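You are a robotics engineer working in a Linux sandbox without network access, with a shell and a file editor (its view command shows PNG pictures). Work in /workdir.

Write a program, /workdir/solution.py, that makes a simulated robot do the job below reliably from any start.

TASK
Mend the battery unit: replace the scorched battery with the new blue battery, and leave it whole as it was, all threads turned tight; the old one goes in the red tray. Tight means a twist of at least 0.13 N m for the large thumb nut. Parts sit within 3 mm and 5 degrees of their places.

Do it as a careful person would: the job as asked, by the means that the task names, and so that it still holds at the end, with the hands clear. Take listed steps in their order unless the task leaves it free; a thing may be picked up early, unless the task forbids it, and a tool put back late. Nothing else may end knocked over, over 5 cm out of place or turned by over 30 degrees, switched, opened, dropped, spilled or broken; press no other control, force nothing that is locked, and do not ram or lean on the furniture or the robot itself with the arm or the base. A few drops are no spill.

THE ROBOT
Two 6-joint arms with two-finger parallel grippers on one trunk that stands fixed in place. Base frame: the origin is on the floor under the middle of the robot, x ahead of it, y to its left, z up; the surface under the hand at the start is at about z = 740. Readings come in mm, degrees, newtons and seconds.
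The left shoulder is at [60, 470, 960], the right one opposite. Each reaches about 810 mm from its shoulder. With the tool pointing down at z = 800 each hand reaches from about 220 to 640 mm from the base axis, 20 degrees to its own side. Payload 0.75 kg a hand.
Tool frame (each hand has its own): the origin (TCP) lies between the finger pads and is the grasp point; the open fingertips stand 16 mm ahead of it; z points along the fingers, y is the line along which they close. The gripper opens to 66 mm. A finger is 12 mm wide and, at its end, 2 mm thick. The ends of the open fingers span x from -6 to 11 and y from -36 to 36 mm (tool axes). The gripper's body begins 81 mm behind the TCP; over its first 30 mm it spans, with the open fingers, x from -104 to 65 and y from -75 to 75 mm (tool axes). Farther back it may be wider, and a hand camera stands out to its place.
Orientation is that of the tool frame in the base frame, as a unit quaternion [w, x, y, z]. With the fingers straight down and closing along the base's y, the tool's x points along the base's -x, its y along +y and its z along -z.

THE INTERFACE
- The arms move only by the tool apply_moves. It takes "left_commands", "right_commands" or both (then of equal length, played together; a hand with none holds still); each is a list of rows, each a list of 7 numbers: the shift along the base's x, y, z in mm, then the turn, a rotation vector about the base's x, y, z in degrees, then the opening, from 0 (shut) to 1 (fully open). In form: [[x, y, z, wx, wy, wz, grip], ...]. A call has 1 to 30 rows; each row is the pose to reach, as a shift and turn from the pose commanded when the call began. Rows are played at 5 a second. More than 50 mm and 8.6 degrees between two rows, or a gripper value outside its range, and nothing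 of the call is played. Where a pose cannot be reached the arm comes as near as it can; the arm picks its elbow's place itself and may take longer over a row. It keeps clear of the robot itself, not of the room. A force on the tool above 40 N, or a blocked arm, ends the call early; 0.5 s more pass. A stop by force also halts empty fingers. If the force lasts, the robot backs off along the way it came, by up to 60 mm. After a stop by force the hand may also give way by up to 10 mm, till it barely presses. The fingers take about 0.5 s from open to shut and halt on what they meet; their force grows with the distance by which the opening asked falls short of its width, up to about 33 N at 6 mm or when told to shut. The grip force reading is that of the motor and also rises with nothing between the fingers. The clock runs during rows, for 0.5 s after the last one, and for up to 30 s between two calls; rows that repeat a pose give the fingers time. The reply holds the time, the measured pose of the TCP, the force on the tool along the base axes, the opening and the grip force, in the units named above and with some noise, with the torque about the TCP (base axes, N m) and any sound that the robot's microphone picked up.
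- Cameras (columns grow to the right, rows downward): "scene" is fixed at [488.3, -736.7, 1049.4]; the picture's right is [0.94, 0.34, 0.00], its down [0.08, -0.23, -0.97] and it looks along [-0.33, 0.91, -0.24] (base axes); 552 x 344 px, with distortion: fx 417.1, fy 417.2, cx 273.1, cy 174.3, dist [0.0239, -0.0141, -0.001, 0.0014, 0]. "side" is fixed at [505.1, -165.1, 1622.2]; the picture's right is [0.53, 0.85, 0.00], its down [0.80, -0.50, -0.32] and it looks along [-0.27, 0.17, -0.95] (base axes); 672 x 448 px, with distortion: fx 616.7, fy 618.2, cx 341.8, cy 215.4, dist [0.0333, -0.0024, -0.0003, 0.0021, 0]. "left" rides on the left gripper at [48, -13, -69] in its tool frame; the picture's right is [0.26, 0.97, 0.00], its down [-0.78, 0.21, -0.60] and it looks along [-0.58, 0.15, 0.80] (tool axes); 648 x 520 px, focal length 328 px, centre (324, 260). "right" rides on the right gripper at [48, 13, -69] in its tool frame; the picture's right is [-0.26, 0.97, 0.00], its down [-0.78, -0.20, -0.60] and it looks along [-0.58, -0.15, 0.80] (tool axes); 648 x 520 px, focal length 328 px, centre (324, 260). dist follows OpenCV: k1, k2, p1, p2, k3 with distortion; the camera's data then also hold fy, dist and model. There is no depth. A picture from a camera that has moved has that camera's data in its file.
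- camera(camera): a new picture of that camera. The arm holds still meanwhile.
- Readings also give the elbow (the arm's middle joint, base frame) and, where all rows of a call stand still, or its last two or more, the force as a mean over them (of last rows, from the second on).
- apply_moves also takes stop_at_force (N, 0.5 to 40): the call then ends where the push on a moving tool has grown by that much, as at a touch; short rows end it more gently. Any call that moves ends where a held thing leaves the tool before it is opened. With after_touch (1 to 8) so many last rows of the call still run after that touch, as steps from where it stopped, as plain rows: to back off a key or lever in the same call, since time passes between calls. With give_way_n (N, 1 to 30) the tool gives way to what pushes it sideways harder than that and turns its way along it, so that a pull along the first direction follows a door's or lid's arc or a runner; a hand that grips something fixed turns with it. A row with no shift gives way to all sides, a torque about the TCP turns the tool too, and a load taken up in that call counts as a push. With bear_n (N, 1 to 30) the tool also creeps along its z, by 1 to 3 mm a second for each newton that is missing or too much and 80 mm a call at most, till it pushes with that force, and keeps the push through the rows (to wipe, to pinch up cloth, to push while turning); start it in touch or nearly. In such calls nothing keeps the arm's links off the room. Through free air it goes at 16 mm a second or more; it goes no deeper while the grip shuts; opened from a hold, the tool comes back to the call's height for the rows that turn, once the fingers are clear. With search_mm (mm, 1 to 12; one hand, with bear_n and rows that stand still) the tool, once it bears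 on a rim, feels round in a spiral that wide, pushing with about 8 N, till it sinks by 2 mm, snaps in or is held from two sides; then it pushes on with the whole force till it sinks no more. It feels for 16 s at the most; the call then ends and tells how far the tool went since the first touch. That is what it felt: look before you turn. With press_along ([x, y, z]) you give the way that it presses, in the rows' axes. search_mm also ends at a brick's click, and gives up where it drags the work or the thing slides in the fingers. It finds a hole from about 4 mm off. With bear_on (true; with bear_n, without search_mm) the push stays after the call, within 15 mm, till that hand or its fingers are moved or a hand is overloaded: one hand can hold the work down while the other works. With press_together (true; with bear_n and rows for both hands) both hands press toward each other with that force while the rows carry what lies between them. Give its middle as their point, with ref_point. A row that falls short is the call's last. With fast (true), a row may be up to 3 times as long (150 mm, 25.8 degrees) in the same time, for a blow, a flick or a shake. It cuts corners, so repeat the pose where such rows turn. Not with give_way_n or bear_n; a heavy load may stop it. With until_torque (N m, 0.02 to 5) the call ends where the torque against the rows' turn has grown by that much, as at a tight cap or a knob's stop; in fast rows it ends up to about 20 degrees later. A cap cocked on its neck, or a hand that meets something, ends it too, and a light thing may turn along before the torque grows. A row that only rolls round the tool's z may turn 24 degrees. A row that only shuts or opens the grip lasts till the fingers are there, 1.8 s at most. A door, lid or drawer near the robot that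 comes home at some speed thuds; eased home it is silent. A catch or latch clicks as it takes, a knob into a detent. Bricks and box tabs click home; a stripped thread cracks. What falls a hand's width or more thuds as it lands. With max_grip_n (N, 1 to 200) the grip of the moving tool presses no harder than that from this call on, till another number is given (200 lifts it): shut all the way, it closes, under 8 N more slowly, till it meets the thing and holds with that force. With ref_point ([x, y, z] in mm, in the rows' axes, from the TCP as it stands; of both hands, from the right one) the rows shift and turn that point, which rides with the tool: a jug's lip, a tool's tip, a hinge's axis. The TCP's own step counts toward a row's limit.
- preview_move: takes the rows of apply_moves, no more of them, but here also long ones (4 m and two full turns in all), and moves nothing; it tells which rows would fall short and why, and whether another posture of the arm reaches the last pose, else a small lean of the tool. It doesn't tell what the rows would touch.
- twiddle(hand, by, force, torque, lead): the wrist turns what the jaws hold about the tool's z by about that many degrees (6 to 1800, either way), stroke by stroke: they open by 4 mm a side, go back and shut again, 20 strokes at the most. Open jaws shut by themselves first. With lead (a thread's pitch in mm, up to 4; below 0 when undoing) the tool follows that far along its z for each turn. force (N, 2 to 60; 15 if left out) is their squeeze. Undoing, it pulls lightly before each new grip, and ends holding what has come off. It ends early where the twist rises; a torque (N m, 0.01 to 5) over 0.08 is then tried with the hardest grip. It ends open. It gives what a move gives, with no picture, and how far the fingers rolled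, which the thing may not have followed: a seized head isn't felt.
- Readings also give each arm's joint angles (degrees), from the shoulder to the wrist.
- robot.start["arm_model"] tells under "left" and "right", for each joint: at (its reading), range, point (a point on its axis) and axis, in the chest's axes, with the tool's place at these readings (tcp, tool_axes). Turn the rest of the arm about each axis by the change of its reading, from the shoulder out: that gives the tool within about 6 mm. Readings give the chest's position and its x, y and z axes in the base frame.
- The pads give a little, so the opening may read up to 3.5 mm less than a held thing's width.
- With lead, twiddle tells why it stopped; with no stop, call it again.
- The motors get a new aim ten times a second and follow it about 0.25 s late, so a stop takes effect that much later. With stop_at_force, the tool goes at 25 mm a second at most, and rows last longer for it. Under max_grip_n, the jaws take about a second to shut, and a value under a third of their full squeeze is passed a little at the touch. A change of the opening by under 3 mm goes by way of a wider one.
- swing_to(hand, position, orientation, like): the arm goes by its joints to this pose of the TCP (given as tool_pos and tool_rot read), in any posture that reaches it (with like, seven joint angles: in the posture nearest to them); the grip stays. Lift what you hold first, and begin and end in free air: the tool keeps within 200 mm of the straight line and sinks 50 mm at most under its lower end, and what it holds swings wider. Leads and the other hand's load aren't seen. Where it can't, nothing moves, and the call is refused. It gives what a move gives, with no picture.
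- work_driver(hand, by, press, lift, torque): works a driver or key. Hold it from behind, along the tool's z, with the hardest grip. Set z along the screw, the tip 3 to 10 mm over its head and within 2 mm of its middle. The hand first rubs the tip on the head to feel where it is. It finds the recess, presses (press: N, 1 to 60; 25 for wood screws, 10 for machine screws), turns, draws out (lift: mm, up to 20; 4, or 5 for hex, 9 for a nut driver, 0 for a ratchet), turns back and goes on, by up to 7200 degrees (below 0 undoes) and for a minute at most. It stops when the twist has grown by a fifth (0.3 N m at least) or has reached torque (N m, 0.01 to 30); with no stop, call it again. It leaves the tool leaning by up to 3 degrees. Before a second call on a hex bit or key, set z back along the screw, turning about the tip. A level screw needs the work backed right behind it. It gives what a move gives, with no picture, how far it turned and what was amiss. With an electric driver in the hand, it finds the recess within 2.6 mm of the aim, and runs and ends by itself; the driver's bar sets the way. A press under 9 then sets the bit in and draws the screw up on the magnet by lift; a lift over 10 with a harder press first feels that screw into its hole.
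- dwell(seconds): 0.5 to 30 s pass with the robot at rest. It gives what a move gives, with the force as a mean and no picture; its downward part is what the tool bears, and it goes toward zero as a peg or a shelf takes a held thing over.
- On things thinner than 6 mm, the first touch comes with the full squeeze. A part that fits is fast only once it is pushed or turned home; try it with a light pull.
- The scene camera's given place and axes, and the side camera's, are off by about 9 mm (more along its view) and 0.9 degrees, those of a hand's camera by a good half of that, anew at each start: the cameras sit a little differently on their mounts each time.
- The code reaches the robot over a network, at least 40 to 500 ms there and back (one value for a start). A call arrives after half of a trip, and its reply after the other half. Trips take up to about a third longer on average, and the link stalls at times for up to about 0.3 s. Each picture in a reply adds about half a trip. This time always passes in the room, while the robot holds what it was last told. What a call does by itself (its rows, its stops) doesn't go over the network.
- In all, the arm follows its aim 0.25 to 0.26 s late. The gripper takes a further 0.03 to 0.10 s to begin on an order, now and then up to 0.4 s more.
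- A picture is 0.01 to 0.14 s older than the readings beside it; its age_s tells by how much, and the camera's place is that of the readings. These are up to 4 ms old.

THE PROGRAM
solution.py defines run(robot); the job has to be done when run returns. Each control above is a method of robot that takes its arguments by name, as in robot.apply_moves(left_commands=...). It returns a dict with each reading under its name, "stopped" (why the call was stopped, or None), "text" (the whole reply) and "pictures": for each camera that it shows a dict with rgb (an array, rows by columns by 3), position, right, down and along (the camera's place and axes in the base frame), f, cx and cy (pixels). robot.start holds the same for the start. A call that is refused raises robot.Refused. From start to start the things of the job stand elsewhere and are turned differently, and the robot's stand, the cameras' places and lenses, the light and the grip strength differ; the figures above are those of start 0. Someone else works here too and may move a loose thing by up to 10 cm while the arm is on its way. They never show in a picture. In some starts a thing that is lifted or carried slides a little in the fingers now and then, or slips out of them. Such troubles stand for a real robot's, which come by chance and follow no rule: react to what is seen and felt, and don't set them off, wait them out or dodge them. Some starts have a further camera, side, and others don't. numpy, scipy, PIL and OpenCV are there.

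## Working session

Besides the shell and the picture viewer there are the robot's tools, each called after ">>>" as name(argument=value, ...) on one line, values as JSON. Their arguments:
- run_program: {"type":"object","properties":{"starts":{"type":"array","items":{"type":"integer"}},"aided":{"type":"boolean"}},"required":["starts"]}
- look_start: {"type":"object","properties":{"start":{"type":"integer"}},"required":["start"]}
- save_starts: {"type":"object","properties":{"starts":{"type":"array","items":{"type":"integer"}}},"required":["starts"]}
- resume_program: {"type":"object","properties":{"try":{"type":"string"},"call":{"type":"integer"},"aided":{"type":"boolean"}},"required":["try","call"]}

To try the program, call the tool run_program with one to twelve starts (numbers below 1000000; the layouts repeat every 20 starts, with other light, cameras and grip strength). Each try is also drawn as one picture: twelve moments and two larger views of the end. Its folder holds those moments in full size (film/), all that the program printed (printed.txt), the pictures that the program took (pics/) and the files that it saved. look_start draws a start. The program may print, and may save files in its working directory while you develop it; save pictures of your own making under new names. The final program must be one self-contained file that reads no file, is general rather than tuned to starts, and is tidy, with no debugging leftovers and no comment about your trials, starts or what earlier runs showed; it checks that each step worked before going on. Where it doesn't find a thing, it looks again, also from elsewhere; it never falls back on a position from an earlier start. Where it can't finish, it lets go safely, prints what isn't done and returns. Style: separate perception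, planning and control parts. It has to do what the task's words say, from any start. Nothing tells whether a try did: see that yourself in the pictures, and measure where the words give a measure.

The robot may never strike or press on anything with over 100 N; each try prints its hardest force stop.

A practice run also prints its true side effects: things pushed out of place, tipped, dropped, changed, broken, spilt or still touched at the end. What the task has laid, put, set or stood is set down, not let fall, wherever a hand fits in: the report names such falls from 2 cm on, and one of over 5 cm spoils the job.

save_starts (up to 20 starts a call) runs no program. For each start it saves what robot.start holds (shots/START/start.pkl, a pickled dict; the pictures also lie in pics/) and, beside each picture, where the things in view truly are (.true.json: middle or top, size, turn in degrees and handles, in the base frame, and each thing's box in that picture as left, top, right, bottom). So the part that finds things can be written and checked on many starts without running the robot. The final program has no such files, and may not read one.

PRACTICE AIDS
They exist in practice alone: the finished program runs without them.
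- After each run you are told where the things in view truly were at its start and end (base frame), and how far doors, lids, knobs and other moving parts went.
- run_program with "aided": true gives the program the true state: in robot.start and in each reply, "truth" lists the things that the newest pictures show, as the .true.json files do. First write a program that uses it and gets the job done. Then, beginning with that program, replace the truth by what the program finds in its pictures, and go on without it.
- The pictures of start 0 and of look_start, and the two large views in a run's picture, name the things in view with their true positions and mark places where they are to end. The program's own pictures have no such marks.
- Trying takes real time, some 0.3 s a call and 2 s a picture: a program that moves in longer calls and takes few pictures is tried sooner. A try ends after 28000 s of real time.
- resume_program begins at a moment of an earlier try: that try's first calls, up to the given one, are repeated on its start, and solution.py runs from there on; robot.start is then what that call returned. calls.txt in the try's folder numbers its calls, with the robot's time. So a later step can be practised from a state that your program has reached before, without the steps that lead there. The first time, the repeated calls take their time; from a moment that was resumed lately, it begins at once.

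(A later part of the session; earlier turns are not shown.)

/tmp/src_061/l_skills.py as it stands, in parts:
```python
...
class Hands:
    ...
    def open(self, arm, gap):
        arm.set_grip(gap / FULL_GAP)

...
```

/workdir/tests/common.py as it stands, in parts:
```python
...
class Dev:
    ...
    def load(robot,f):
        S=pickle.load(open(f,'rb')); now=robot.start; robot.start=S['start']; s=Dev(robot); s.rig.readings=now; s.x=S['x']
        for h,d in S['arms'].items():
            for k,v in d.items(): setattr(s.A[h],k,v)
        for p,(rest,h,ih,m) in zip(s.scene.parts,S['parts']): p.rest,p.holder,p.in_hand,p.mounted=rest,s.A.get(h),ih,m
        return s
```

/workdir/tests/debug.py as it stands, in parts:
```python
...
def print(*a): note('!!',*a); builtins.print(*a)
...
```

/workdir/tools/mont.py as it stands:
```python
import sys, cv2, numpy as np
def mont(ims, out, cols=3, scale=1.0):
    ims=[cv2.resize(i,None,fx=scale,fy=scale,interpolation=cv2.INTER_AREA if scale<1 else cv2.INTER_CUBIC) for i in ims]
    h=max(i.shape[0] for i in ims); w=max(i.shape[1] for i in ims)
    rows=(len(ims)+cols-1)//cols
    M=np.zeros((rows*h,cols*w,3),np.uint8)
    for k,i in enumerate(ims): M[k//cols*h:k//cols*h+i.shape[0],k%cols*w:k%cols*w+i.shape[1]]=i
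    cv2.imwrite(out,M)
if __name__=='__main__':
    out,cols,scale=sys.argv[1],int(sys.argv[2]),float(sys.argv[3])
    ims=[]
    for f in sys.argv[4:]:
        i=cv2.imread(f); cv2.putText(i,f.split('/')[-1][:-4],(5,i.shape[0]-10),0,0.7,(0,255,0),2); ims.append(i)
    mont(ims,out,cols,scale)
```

View /workdir/view/a.jpg

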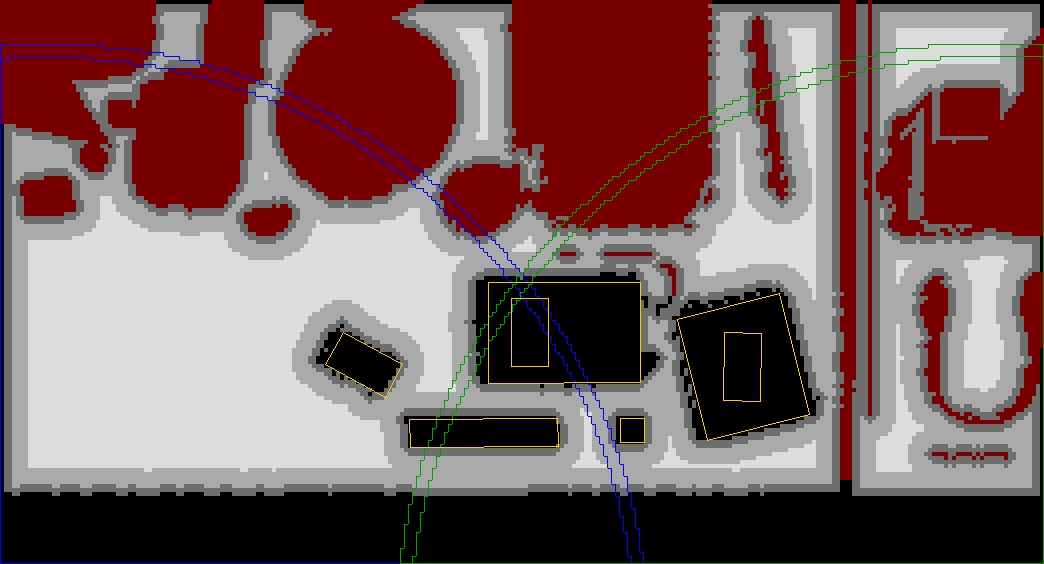

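```bash
cd /workdir; for r in runs/05[5-9]_* runs/060_*; do [ -f $r/notes.txt ] || continue; awk -v r=$r '/^fetch/{for(i=1;i<=NF;i++) if($i=="roll" && $(i-1)>450) print r, $0} /^park/{if($NF>430) print r,$0}' $r/notes.txt; done | cut -c6-140 | head -70; sed -n 1,140p src/f_scene.py
```

```text
055_start28 fetch clamp bar 0 left True 606 roll 48.00 tilt 23.92
055_start28 park clamp bar [-100.   90.    5.] -8.78 510.32
056_start28 fetch thumb nut 0 left False 717 roll 50.00 tilt 0.00
056_start28 fetch thumb nut 0 left True 609 roll 63.00 tilt 9.00
056_start28 park thumb nut [-90. 110.   6.] 20.19 465.83
056_start28 park thumb nut [-90. 110.   6.] 16.03 452.12
056_start28 park thumb nut [-90. -20.   6.] 16.00 562.79
058_start44 park thumb nut [-100.  -20.    6.] -89.98 674.75
058_start44 fetch thumb nut 0 right False 565 roll -98.00 tilt 0.00
058_start49 park thumb nut [-100.  -40.    6.] -89.99 687.91
058_start49 park clamp bar [-110. -160.    5.] -0.28 668.66
058_start49 park clamp bar [-110. -160.    5.] -0.17 670.02
058_start49 fetch clamp bar 0 right False 591 roll 48.00 tilt 0.00
058_start49 fetch thumb nut 0 right False 588 roll -97.00 tilt 0.00
059_start38 park thumb nut [-70. 130.   6.] -89.99 642.66
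059_start38 park clamp bar [-90. 200.   5.] -30.16 672.28
059_start38 fetch clamp bar 0 left False 575 roll -76.00 tilt 0.00
059_start38 fetch thumb nut 0 left False 565 roll 94.00 tilt 0.00
059_start42 park thumb nut [  0. 140.   6.] -90.10 639.96
059_start42 fetch thumb nut 0 left False 568 roll 87.00 tilt 0.00
059_start51 park thumb nut [-100.  -20.    6.] 49.98 740.35
059_start51 park clamp bar [  30. -240.    5.] -87.78 780.54
059_start51 fetch clamp bar 0 right False 606 roll -21.00 tilt 0.00
059_start51 fetch thumb nut 0 right False 579 roll -48.00 tilt 0.00
060_start64 park thumb nut [-100.  -20.    6.] -90.09 667.49
060_start64 fetch thumb nut 0 right False 564 roll -98.00 tilt 0.00
060_start69 park thumb nut [-110.  -30.    6.] -90.00 698.70
060_start69 park clamp bar [-110. -150.    5.] 0.26 655.36
060_start69 fetch clamp bar 0 right False 583 roll 46.00 tilt 0.00
060_start69 fetch thumb nut 0 right False 581 roll -98.00 tilt 0.00


# ======================================================================================
# Perception: where the parts are
# ======================================================================================

class Sight:
    """A picture of a hand's camera, with where the hand was."""

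    def __init__(self, view, arm):
        self.view, self.arm = view, arm
        self.joints, self.place, self.finger_solids = arm.joints, arm.place, finger_solids(arm.gap)

    @property
    def tool(self):
        return self.arm.true_pose(self.joints, self.place)

    @property
    def camera(self):
        return self.tool @ self.arm.mount

    @property
    def fingers(self):
        tool = self.tool
        return [solid.placed(tool) for solid in self.finger_solids]

    def level(self, seen, z):
        """The level pose at height z that lies on the same line of sight as the seen one."""
        eye = self.camera[:3, 3]
        return level_pose(*(eye + (seen[:3, 3] - eye) * (z - eye[2]) / (seen[2, 3] - eye[2])), yaw_of(seen))

    def shows_well(self, place):
        """Whether a place lies close by, well inside the picture, and is seen aslant."""
        way, local = place - self.camera[:3, 3], carry(inverse(self.camera), place)
        return (length(way) < 190 and length(way[:2]) > 0.25 * length(way)
                and self.view.contains(self.view.project(local), 50))

    def plan(self, grid, names, solids):
        """The named colours at a grid of points, from -1 (not at all) to 1; 0 where hidden."""
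        camera = self.camera
        local = carry(inverse(camera), grid)
        pixels = self.view.project(local)
        seen = self.view.contains(pixels, 1) & (local[..., 2] > 20)
        for solid in self.fingers + solids:
            seen[seen] = ~solid.hides(camera[:3, 3], grid[seen], margin=1.5)
        return {name: (2 * self.view.sample(pixels, self.view.colours[name]) - 1) * seen for name in names}


class Registration:
    """A Kalman filter for how far the arms' readings are off, and for where the case stands.

    An arm's error is an offset of each joint, a shift of its foot, and a passing rest at the tool
    that changes with the posture.  The filter's last three numbers are the case's x, y and yaw."""

    LASTING = (1.5, 0.6, 0.7, 3.5, 2.0, 3.0, 4.0, 3.0, 2.0)
    PASSING = (0.8, 0.8, 0.7, 0.4, 0.5, 0.25)

    def __init__(self, arms):
        self.columns = {arm: np.arange(15 * k, 15 * k + 15) for k, arm in enumerate(arms)}
        self.covariance = np.diag(np.square(np.r_[np.tile(self.LASTING + self.PASSING, len(arms)), 0, 0, 0]))
        self.looked_from = {arm: arm.tool for arm in arms}
        for arm in arms:    # the joints' offsets largely cancel in the tool's place
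            effect = self._tool_effect(arm, arm.joints)[:3]
            gain = self.covariance @ effect.T @ np.linalg.inv(self.doubt(effect) + 5.0 ** 2 * np.eye(3))
            self.covariance -= gain @ effect @ self.covariance

    def _tool_effect(self, arm, joints):
        effect = np.zeros((6, len(self.covariance)))
        effect[:, self.columns[arm]] = np.c_[arm.kinematics.forward(joints)[1], np.eye(6)[:, :3], np.eye(6)]
        return effect

    def effect(self, sight, pivot, case=None):
        """The step that the pivot seems to make for each of the filter's numbers; it may ride on the case."""
        def lever(origin):
            result = np.eye(6)
            result[:3, 3:] = np.radians(np.cross(np.eye(3), pivot[:3, 3] - origin[:3, 3])).T
            return np.kron(np.eye(2), pivot[:3, :3].T) @ result

        effect = -lever(sight.tool) @ self._tool_effect(sight.arm, sight.joints)
        if case is not None:
            effect[:, -3:] = lever(case)[:, (0, 1, 5)]
        return effect

    def doubt(self, effect):
        return effect @ self.covariance @ effect.T

    def learn(self, effect, doubt, fit):
        """Correct the arms by a fit; returns the correction of the case."""
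        gain = self.covariance @ effect.T @ np.linalg.inv(doubt)
        self.covariance = (self.covariance + self.covariance.T) / 2 + gain @ (fit.spread - doubt) @ gain.T
        change = gain @ fit.step
        for arm, columns in self.columns.items():
            arm.error = arm.error + change[columns]
        return np.r_[change[-3:-1], 0, 0, 0, change[-1]]

    def follow(self, arm):
        """Let the passing error fade by the way that the arm has gone since it last looked."""
        way, self.looked_from[arm] = motion(self.looked_from[arm], arm.tool), arm.tool
        keep = np.exp(-0.03 - (length(way[:3]) + length(way[3:])) / 150)
        passing = self.columns[arm][-6:]
        self.covariance[passing] *= keep
        self.covariance[:, passing] *= keep
        self.covariance[passing, passing] += (1 - keep ** 2) * np.square(self.PASSING)
        arm.error = arm.error * np.r_[np.ones(9), np.full(6, keep)]

    def loosen_case(self, shift, yaw):
        self.covariance[-3:, -3:] += np.diag(np.square([shift, shift, yaw]))


def peaks(scores, grid, count):
    """The best few scores of some layers over a grid, well apart; each with its layer and its place."""
    found = []
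    while scores.max() > 0.3 and len(found) < count:
        layer, row, column = np.unravel_index(scores.argmax(), scores.shape)
        found.append((scores.max(), layer, grid[row, column, :2]))
        scores = scores * (np.linalg.norm(grid - grid[row, column], axis=2) > 25)
    return found


Match = namedtuple("Match", "merit pose lying")


class Scene:
    """The parts, and how they are found and followed in pictures."""

    # How far a part may be from where it is expected: three shifts and three turns.
    FIXED = (0.2, 0.2, 0.2, 0.15, 0.15, 0.1)
    NEAR = (4, 4, 0.4, 0.4, 0.4, 3)
    FOUND = (12, 12, 10, 3, 3, 8)
    FALLEN = (8, 8, 2, 1, 1, 10)
    LOOSE = (8, 8, 10, 8, 8, 8)
    HELD = (3, 3, 3, 3, 3, 3)

    def __init__(self, arms):
        self.registration, self.bench = Registration(arms), BenchMap(self)
        self.case, self.bar, self.nut, self.tray = case_part(), bar_part(), nut_part(), tray_part()
        self.good = battery_part("good battery", "blue")
        self.old = battery_part("scorched battery", "brown")
        self.new = battery_part("new battery", "blue")
        self.parts = [self.case, self.tray, self.good, self.old, self.new, self.bar, self.nut]
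```

```bash
cd /workdir/tools; python3 - <<'E'
from dev import *
L=pickle.load(open('../runs/062_start108/log.pkl','rb'))
for i,(n,k,r) in enumerate(L):
    if (140<=i<=160 or 220<=i<=268) and n=='apply_moves':
        c=k['left_commands']
        print(i,len(c),np.array(c[-1][:6]).round(1).tolist(),r['left_tool_pos'],np.array(r['left_joint angles'])[[0,1,3,4,5,6]].tolist(),(r['stopped'] or '')[:50],[x[:60] for x in r if 'reach' in x or 'short' in x])
print(L[0][2]['arm_model']['left']['range'])
print(L[236][2].get('text'))
E
```

```text
140 30 [8.3, -203.2, 27.3, 1.3, -2.1, -61.1] [344.4, -61.6, 817.8] [62.3, 67.8, 22.3, -1.3, 89.2, -118.8]  []
141 1 [0.0, 0.0, 0.0, -0.0, 0.0, -0.0] [344.3, -61.6, 817.8] [62.3, 67.8, 22.3, -1.3, 89.1, -118.8]  []
143 11 [0.6, 1.8, -44.9, 1.6, 0.7, -0.1] [343.4, -61.6, 786.1] [62.4, 69.0, 26.0, -1.3, 84.4, -118.6]  []
144 5 [5.8, -10.6, 13.7, -2.9, -1.7, -0.2] [348.9, -72.2, 798.4] [62.4, 70.6, 20.5, -1.3, 85.6, -119.0]  []
145 5 [1.2, -1.7, -0.1, -0.5, -0.3, 0.2] [349.6, -72.8, 792.1] [62.4, 70.5, 22.0, -1.4, 83.9, -118.9]  []
146 5 [0.1, -0.4, -0.3, -0.1, -0.0, -0.0] [349.0, -71.7, 789.1] [62.4, 70.2, 23.2, -1.4, 83.2, -118.9]  []
147 5 [0.5, -1.0, 2.6, -0.3, -0.2, -0.0] [350.8, -74.9, 797.8] [62.4, 70.5, 20.9, -1.5, 84.3, -118.8]  []
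149 5 [-0.3, 0.5, -2.5, 0.2, 0.1, -0.1] [350.0, -73.5, 791.4] [62.4, 70.4, 22.3, -1.5, 83.4, -118.7]  []
150 5 [-0.1, 0.1, -0.4, 0.0, 0.0, -0.1] [349.4, -72.1, 787.5] [62.4, 70.1, 23.6, -1.5, 82.6, -118.7]  []
151 5 [0.3, -0.5, 2.5, -0.2, -0.1, -0.1] [349.1, -71.9, 787.9] [62.4, 70.2, 23.3, -1.5, 83.0, -118.9]  []
152 5 [0.1, -0.3, 0.0, -0.1, -0.0, 0.0] [349.0, -72.2, 788.5] [62.4, 70.2, 23.2, -1.5, 83.0, -118.9]  []
154 5 [0.7, -0.2, 0.4, -0.0, -0.2, -0.0] [349.4, -72.7, 788.2] [62.4, 70.0, 23.6, -1.5, 82.5, -118.9]  []
155 5 [-0.1, 0.0, 0.7, -0.0, 0.0, -0.0] [349.3, -72.7, 788.3] [62.4, 70.0, 23.7, -1.6, 82.5, -118.9]  []
156 5 [-0.1, 0.2, -0.4, 0.1, 0.0, -0.0] [349.3, -72.7, 788.5] [62.4, 69.9, 23.7, -1.6, 82.5, -118.9]  []
157 5 [0.1, -0.2, 1.1, -0.1, -0.0, -0.0] [349.8, -73.9, 793.0] [62.4, 70.2, 22.4, -1.6, 83.3, -118.9]  []
158 15 [-4.6, 11.5, -15.6, 2.8, 2.3, 0.3] [344.8, -65.8, 784.0] [62.3, 69.9, 24.5, -1.0, 84.0, -119.1]  []
159 7 [2.0, -0.3, 12.1, -0.7, -0.5, 0.8] [343.7, -64.0, 785.1] [62.3, 69.9, 24.4, -1.0, 84.7, -118.6]  []
160 5 [4.5, -5.3, -7.1, -1.0, -1.1, 0.1] [349.1, -71.2, 790.4] [62.3, 70.2, 22.8, -1.3, 83.6, -118.4]  []
220 18 [-6.3, 10.0, -16.1, 2.8, 1.9, -0.0] [345.9, -65.1, 784.2] [62.4, 71.1, 22.2, -1.6, 85.6, -118.3]  []
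221 8 [1.3, -3.8, 20.5, -1.1, -0.7, 0.1] [346.3, -66.5, 792.8] [62.4, 71.3, 20.2, -1.5, 87.1, -118.4]  []
222 9 [-3.2, 4.6, 25.3, 0.5, 0.1, -0.5] [343.7, -61.2, 811.2] [62.4, 69.4, 20.3, -1.5, 90.2, -118.7]  []
224 10 [-0.6, -1.1, -44.3, 1.1, 0.2, -0.0] [343.1, -63.8, 783.8] [62.6, 69.8, 24.9, -1.8, 84.5, -118.6]  []
225 5 [5.7, -7.8, 10.3, -2.2, -1.5, 0.1] [348.7, -72.6, 795.5] [62.6, 70.8, 20.6, -2.0, 85.3, -118.7]  []
226 5 [1.0, -0.9, -0.2, -0.3, -0.3, 0.1] [348.7, -72.0, 789.0] [62.7, 70.9, 21.6, -2.3, 84.1, -118.4]  []
227 5 [0.5, -0.4, 1.5, -0.2, -0.2, -0.0] [350.0, -74.3, 796.6] [62.7, 71.3, 19.4, -2.4, 85.4, -118.4]  []
228 5 [-0.1, 0.3, -1.4, 0.1, 0.1, 0.0] [349.7, -73.5, 793.3] [62.7, 71.0, 20.7, -2.4, 84.6, -118.4]  []
230 5 [-0.1, 0.1, -0.4, 0.0, 0.0, 0.2] [349.6, -73.4, 792.9] [62.7, 71.0, 20.7, -2.4, 84.6, -118.4]  []
231 5 [-0.0, -0.0, -0.0, -0.0, 0.0, 0.2] [349.5, -72.8, 789.0] [62.7, 70.8, 21.8, -2.4, 83.8, -118.1]  []
232 5 [-0.6, -0.2, -0.4, -0.0, 0.2, -0.0] [349.5, -72.7, 788.9] [62.7, 70.8, 21.9, -2.4, 83.7, -118.1]  []
233 5 [-0.3, 0.0, -0.4, 0.0, 0.1, -0.0] [349.2, -71.8, 786.4] [62.7, 70.7, 22.6, -2.4, 83.3, -118.0]  []
234 10 [1.7, -8.5, 34.5, -1.7, -2.9, -0.1] [353.5, -82.3, 825.4] [63.3, 71.9, 12.9, -4.0, 88.5, -117.8]  []
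235 25 [0.6, 5.9, -8.2, 1.4, 0.7, 0.8] [350.7, -77.2, 821.6] [63.3, 71.3, 14.8, -4.0, 89.0, -117.1]  []
236 5 [2.0, -2.1, 0.1, -0.6, -0.7, 0.1] [350.9, -75.5, 802.8] [63.3, 70.8, 19.4, -4.2, 85.5, -117.1]  []
237 5 [0.8, -0.3, -0.2, -0.1, -0.2, 0.2] [351.4, -75.8, 802.9] [63.3, 69.7, 21.6, -4.3, 83.9, -116.7]  []
238 5 [0.4, -0.1, -0.3, -0.0, -0.1, -0.0] [351.6, -75.9, 803.2] [63.3, 69.8, 21.3, -4.3, 84.1, -116.8]  []
239 5 [0.2, 0.2, 0.0, 0.1, -0.0, -0.0] [353.8, -78.2, 814.4] [63.3, 70.2, 18.5, -4.6, 85.8, -116.6]  []
240 24 [-1.8, -1.6, 5.4, -0.6, 0.5, -0.3] [353.6, -81.8, 825.7] [63.3, 70.9, 14.9, -4.0, 87.6, -117.0]  []
241 26 [-5.3, -0.3, 5.4, 0.5, 0.2, -1.6] [350.6, -80.0, 830.6] [63.4, 70.8, 14.1, -3.8, 89.3, -118.2]  []
242 5 [1.3, -0.3, -0.2, -0.1, -0.3, 0.0] [351.0, -81.1, 830.8] [63.4, 71.5, 12.8, -3.9, 89.6, -118.2]  []
243 5 [0.5, 0.1, 0.4, 0.0, -0.1, 0.0] [350.8, -80.8, 831.0] [63.4, 71.5, 12.8, -3.9, 89.8, -118.2]  []
244 5 [0.4, 0.3, 0.0, 0.1, -0.1, 0.0] [349.5, -77.3, 814.7] [63.4, 70.7, 17.3, -4.1, 87.3, -118.1]  []
245 5 [0.7, -0.8, -0.2, -0.2, -0.2, -0.0] [350.3, -77.9, 813.6] [63.4, 70.1, 18.9, -4.2, 86.0, -118.1]  []
246 25 [1.6, -6.4, 32.0, -3.1, -1.0, 0.0] [353.2, -87.5, 853.5] [63.5, 68.3, 15.0, -3.8, 87.7, -118.4]  []
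247 30 [-4.0, 11.8, 5.2, 2.8, 1.4, 0.2] [346.9, -73.6, 851.2] [63.4, 64.5, 22.8, -3.9, 87.4, -118.1]  []
248 23 [2.1, -1.7, -2.6, -0.4, -0.3, 0.4] [349.9, -78.6, 859.6] [63.4, 67.6, 15.0, -3.9, 90.8, -118.0]  []
249 5 [2.3, -2.5, -6.6, -0.3, -0.6, -0.0] [351.7, -78.5, 842.6] [63.4, 67.5, 18.6, -4.3, 87.6, -118.1]  []
250 5 [0.9, -3.5, 0.9, -1.0, -0.2, 0.1] [354.3, -84.5, 860.7] [63.4, 67.7, 14.9, -4.2, 88.8, -117.8]  []
251 5 [-0.6, 1.1, -8.2, 0.7, 0.3, -0.1] [354.0, -83.6, 852.5] [63.4, 68.5, 14.8, -4.2, 88.8, -117.9]  []
252 5 [-0.4, 0.9, -6.9, 0.5, 0.3, -0.1] [352.9, -81.8, 842.4] [63.4, 68.8, 15.9, -4.2, 88.2, -117.9]  []
253 30 [-2.7, 3.1, 23.8, -0.2, 0.1, -0.2] [349.6, -76.4, 859.1] [63.4, 65.8, 18.8, -4.0, 89.2, -118.1]  []
254 19 [1.7, -3.7, -2.3, -0.9, -0.4, 0.0] [351.9, -81.2, 846.7] [63.4, 68.8, 15.2, -4.0, 89.1, -118.1]  []
255 30 [1.8, 0.1, 3.2, -0.4, -0.2, 0.8] [353.1, -83.8, 869.6] [63.3, 67.1, 14.3, -3.9, 89.9, -117.5]  []
256 9 [0.7, 0.1, -3.0, 0.1, 0.1, 0.2] [353.6, -82.6, 858.1] [63.3, 66.3, 18.2, -4.0, 87.4, -117.1]  []
257 5 [-0.2, 0.8, -7.4, 0.7, 0.2, -0.1] [352.6, -79.5, 844.9] [63.3, 65.8, 21.7, -4.1, 85.5, -117.1]  []
258 5 [0.6, -1.3, 0.6, -0.4, -0.2, -0.0] [354.3, -82.8, 858.8] [63.3, 66.4, 17.9, -4.1, 87.5, -117.1]  []
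259 5 [-0.6, 1.2, -7.8, 0.7, 0.3, -0.0] [354.1, -81.7, 852.1] [63.3, 68.3, 15.2, -4.1, 88.9, -117.2]  []
260 5 [-0.5, 1.0, -7.0, 0.6, 0.3, -0.1] [352.7, -78.8, 835.6] [63.3, 68.5, 17.8, -4.1, 87.5, -117.1]  []
261 30 [2.3, -6.1, 25.5, -3.0, -1.3, 0.2] [355.8, -85.9, 854.7] [63.3, 67.2, 17.0, -4.0, 86.7, -117.1]  []
262 6 [-0.3, 0.7, -3.2, 0.4, 0.2, -0.0] [356.1, -86.3, 863.1] [63.3, 67.0, 15.8, -4.0, 87.7, -117.1]  []
263 30 [-0.8, -0.5, -79.5, 0.5, 0.4, -0.4] [357.3, -88.7, 798.5] [63.2, 66.2, 29.9, -3.9, 73.5, -116.4]  []
264 10 [2.8, -7.1, 45.0, -2.7, -1.2, 0.0] [357.6, -89.4, 812.3] [63.2, 65.4, 29.0, -4.0, 75.1, -116.4]  []
265 7 [-0.5, -0.2, 8.1, -0.2, 0.0, 0.1] [356.5, -89.0, 818.0] [63.3, 65.4, 27.8, -4.0, 76.5, -116.4]  []
267 30 [33.2, 173.0, -28.0, 8.1, 1.3, 59.5] [388.0, 79.6, 804.5] [54.7, 44.9, 71.1, -13.1, 69.1, -61.7]  []
268 5 [1.0, 10.0, -0.3, -0.0, 0.0, -0.0] [387.9, 90.3, 804.2] [54.0, 43.3, 74.2, -13.3, 67.5, -62.0]  []
[[-175.0, 175.0], [-104.0, 70.0], [0.0, 0.0], [2.0, 178.0], [-175.0, 175.0], [-105.0, 126.0], [-175.0, 175.0]]
time_s: 467.1
left_tool_pos: [350.9, -75.5, 802.8]
left_tool_rot: [0.017, 0.999, -0.004, 0.05]
left_wrist_force: [9.1, -17.0, -5.9]
left_mean force: [8.11, -16.47, -5.87]
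left_ft_torque: [0.13, 0.2, 0.0]
left_finger_gap: 36.3
left_gripper_force: 29.1
left_joint angles: [63.3, 70.8, 0.0, 19.4, -4.2, 85.5, -117.1]
left_elbow: [195.9, 198.9, 1001.9]
right_tool_pos: [298.5, -331.0, 996.2]
right_tool_rot: [-0.004, -0.001, 1.0, -0.005]
right_wrist_force: [0.6, 0.1, -0.4]
right_mean force: [-0.07, 0.12, -0.17]
right_ft_torque: [-0.05, 0.02, 0.0]
right_finger_gap: 48.3
right_gripper_force: 0.0
right_joint angles: [30.3, -13.7, 0.0, 117.1, -0.1, 77.3, 30.1]
right_elbow: [49.0, -476.8, 1266.1]
left joints allow a turn about the tool's z of: [50.0, -290.0]
chest position: [0.1, 0.1, 960.0]
chest axes: [[1.0, 0.0, 0.0], [0.0, 1.0, 0.0], [0.0, 0.0, 1.0]]
```

```bash
cd /workdir; sed -n 140,200p src/f_scene.py; grep -n "class BenchMap" -A95 src/f_scene.py; grep -n "^class Part" -A75 src/e_models.py
```

```text
        self.parts = [self.case, self.tray, self.good, self.old, self.new, self.bar, self.nut]
        self.case.rest, self.case.mounted = level_pose(0, 0, BENCH), True
        for part in (self.good, self.old, self.bar, self.nut):
            part.rest, part.mounted = self.seat(part), True

    def seat(self, part):
        """Where the part belongs.  The case's y points from the scorched battery to the good one."""
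        middle = POCKET_FLOOR + BATTERY_HALF[2]
        bar = middle + BATTERY_HALF[2] + BAR_HALF[2]
        places = {self.good: (0, POCKET_Y, middle), self.old: (0, -POCKET_Y, middle),
                  self.new: (0, -POCKET_Y, middle), self.bar: (0, 0, bar),
                  self.nut: (0, 0, bar + BAR_HALF[2] + NUT_HALF_HEIGHT)}
        return self.case.pose @ pose(places[part])

    def off_seat(self, part, p):
        """How far the pose p lies from the part's seat; end for end makes no difference."""
        between = inverse(self.seat(part)) @ p
        return between[:3, 3], tilt_of(between), 0.0 if part is self.nut else wrap(yaw_of(between), 180)

    def seated(self, part, p):
        shift, tilt, yaw = self.off_seat(part, p)
        return np.abs(shift).max() < 2.5 and tilt < 3 and abs(yaw) < 3

    def in_tray(self, part):
        return (self.tray.pose is not None and part.known and not (part.holder or part.perched)
                and outside(self.tray.pose, part.pose[:3, 3], TRAY_HALF) < -BATTERY_HALF[1])

    def held(self, arm):
        return next((part for part in self.parts if part.holder is arm), None)

    def tops(self, points, margin=0.0, skip=None):
        """How high above the bench the resting parts reach within the margin of each point."""
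        tops = np.zeros(points.shape[:-1])
        for part in self.parts:
            if part.known and part.holder is None and part is not skip:
                slant = np.abs(part.rest[2, :2]) @ part.half[:2]
                for block in part.blocks:
                    near = outside(part.rest @ pose((*block.centre, 0)), points, block.half) < margin
                    tops = np.maximum(tops, near * (part.rest[2, 3] + block.top + slant - BENCH))
        return tops

    def _placed(self, part, p):
        """The poses of the part and of all that is mounted on it, were it at p."""
        if part is not self.case:
            return {part: p}
        shift = p @ inverse(part.pose)
        return {member: shift @ member.pose for member in self.parts if member.mounted}

    def _outline(self, sight, placed):
        """What the camera sees of the placed parts.  The nut rides up and down, so it tells nothing of the case."""
        eye = sight.camera[:3, 3]
        poses = {**{part: part.pose for part in self.parts if part.known}, **placed}
        solids = {part: part.solid.placed(p) for part, p in poses.items()}
        return Outline.joined(
            in_sight(part.outline(carry(inverse(p), eye)).placed(p), eye,
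                     sight.fingers + [solid for other, solid in solids.items() if other is not part])
            for part, p in placed.items() if part is not self.nut or self.case not in placed)

    def _match(self, sight, part, guess, leeway, learn=False):
        """Lay the part's outline on the picture near the guess; None where it doesn't fit there.
        With learn, what the leeway doesn't account for is put down to the arm and to the case."""
462:class BenchMap:
463-    """Which places on the bench have been seen bare."""
464-
465-    STEP = 4.0
466-
467-    def __init__(self, scene):
468-        self.scene = scene
469-        self.grid = plan_grid((420, 0), (280, 520), self.STEP, BENCH)
470-        self.bare = np.zeros(self.grid.shape[:2], bool)
471-        self.clutter = self.bare.copy()
472-        self.front = 0.0    # the x of its front edge
473-
474-    def _colours(self, sight, *names):
475-        return sight.plan(self.grid, names, [part.solid.placed(part.pose) for part in self.scene.parts if part.known])
476-
477-    def draw(self, sights):
478-        """Judge each place by the picture that shows it most from above."""
479-        bare = np.array([self._colours(sight, "bare")["bare"] for sight in sights])
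480-        slant = np.array([np.linalg.norm(self.grid - sight.camera[:3, 3], axis=2) for sight in sights])
481-        bare = np.take_along_axis(bare, np.where(bare == 0, np.inf, slant).argmin(0)[None], 0)[0] > 0
482-        self.bare = large_patches(~large_patches(~bare, 4), 1000)
483-
484-    def mark_clutter(self):
485-        """Clutter is whatever lies behind the bench's front edge and is no part of the job."""
486-        front = np.argmax(self.bare.mean(1) > 0.3 * self.bare.mean(1).max())
487-        self.clutter = ~self.bare & (self.scene.tops(self.grid, 20) == 0)
488-        self.clutter[:front + 4] = False
489-        self.front = self.grid[front, 0, 0]
490-
491-    def recheck(self, sight):
492-        """Strike out the places near the hand where something coloured lies now."""
493-        near = np.linalg.norm(self.grid[..., :2] - sight.tool[:2, 3], axis=2) < 130
494-        coloured = np.maximum(*self._colours(sight, "blue", "red").values()) > 0
495-        self.bare &= ~(large_patches(coloured, 12) & near)
496-
497-    def strike_out(self, place):
498-        """Give up a place where nothing could be set down."""
499-        self.bare &= np.linalg.norm(self.grid[..., :2] - place[:2], axis=2) > 20
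500-
501-    def _at(self, field, points):
502-        cells = np.rint((points[..., :2] - self.grid[0, 0, :2]) / self.STEP).astype(int)
503-        return field[tuple(np.clip(cells[..., k], 0, field.shape[k] - 1) for k in (0, 1))]
504-
505-    def room(self, points, skip):
506-        """The distance from each point to the nearest place that isn't free."""
507-        free = np.pad((self.bare & (self.scene.tops(self.grid, 2, skip) == 0))[1:-1, 1:-1], 1)
508-        return self._at(self.STEP * cv2.distanceTransform(free.astype(np.uint8), cv2.DIST_L2, 5), points)
509-
510-    def headroom(self, points):
511-        """The distance from each point to the nearest thing that is bulky, and so may be tall."""
512-        def distance(mask):
513-            return self.STEP * cv2.distanceTransform(mask.astype(np.uint8), cv2.DIST_L2, 5)
514-
515-        return self._at(distance(distance(self.clutter) < 40) - 40, points)
516-
517-    def cluttered(self, points):
518-        return self._at(cv2.blur(self.clutter.astype(np.float32), (7, 7)), points)
120:class Part:
121-    """A thing of the job.  Its frame has z upward; one that has toppled lies rolled about its hinge
122-    in that frame.  While a hand holds it, its pose follows that hand."""
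123-
124-    def __init__(self, name, size, outline, solid, bands, blocks=None, rounding=0.0, hinge=(0, 1, 0), ways=()):
125-        self.name, self.bands, self.rounding = name, bands, rounding
126-        self._size, self._outline, self._solid, self._blocks = np.array(size, float), outline, solid, blocks
127-        self.hinge, self.ways = np.array(hinge, float), [(UPRIGHT, 0), *ways]    # each way to lie has a yaw
128-        self.lying = UPRIGHT
129-        self.rest = None         # where it was seen last
130-        self.known = False       # it is believed to be there still
131-        self.mounted = False     # it is a part of the unit
132-        self.perched = False     # it lies on other parts, at a height and slant that must be seen
133-        self.holder, self.in_hand = None, None
134-        self.made_out = False    # the last picture showed how it sits in the fingers
135-
136-    @property
137-    def body(self):
138-        return pose(rotation=turn(self.lying * self.hinge))
139-
140-    @property
141-    def half(self):
142-        return np.abs(self.body[:3, :3]) @ self._size
143-
144-    @property
145-    def solid(self):
146-        return self._solid.placed(self.body)
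147-
148-    @property
149-    def blocks(self):
150-        return self._blocks or [Block((0, 0), self.half[:2], self.half[2])]
151-
152-    def outline(self, eye):
153-        return self._outline(carry(inverse(self.body), eye)).placed(self.body)
154-
155-    @property
156-    def pose(self):
157-        return self.rest if self.holder is None else self.holder.tool @ self.in_hand
158-
159-    def put(self, p, mounted=False, perched=False):
160-        self.rest, self.known, self.mounted, self.perched, self.holder = p, True, mounted, perched, None
161-
162-    def attach(self, arm):
163-        self.in_hand = inverse(arm.tool) @ self.pose
164-        self.in_hand[1, 3] = 0.0
165-        self.holder, self.mounted, self.perched = arm, False, False
166-
167-    def lose(self):
168-        self.rest, self.known, self.mounted, self.holder = self.pose, False, False, None
169-
170-
171-def case_part():
172-    body = Solid.box(CASE_HALF).placed(pose((0, 0, DECK - CASE_HALF[2])))
173-    blocks = [Block((0, 0), CASE_HALF[:2], DECK), Block((0, 0), np.full(2, STUD_RADIUS), STUD_TOP)]
174-    blocks += [Block((0, y), np.full(2, PIN_RADIUS), PIN_TOP) for y in (-PIN_Y, PIN_Y)]
175-    return Part("case", CASE_HALF, case_outline, body, [Band("dark", 1, -99, -3), Band("dark", -1, 10, 18)], blocks)
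176-
177-
178-def battery_part(name, colour):
179-    ball = unit([(x, y, z) for x in (-1, 0, 1) for y in (-1, 0, 1) for z in (-1, 0, 1) if x or y or z])
180-    solid = Solid(ball, np.abs(ball) @ (BATTERY_HALF - BATTERY_ROUNDING) + BATTERY_ROUNDING)
181-    bands = [Band(colour, 1, -7, -1), Band("labelled" if colour == "blue" else colour, 1, -99, -9),
182-             Band(colour, -1, 7, 14)]
183-    return Part(name, BATTERY_HALF, lambda eye: battery_outline(eye, colour), solid, bands, rounding=BATTERY_ROUNDING,
184-                hinge=(1, 0, 0), ways=[(UPSIDE_DOWN, 0), (ON_SIDE, 0), (ON_SIDE, 180)])
185-
186-
187-def bar_part():
188-    return Part("clamp bar", BAR_HALF, bar_outline, Solid.box(BAR_HALF),
189-                [Band("yellow", 1, -99, -1), Band("yellow", -1, 5, 12)], ways=[(ON_SIDE, 0)])
190-
191-
192-def nut_part():
193-    bands = [Band("edge", 1, -1.5, 1), Band("edge", 1, -10, -8), Band("edge", -1, 6, 10)]
194-    return Part("thumb nut", (NUT_RADIUS, NUT_RADIUS, NUT_HALF_HEIGHT), nut_outline,
195-                Solid.disc(NUT_RADIUS, -NUT_HALF_HEIGHT, NUT_HALF_HEIGHT), bands, rounding=NUT_RADIUS)
```

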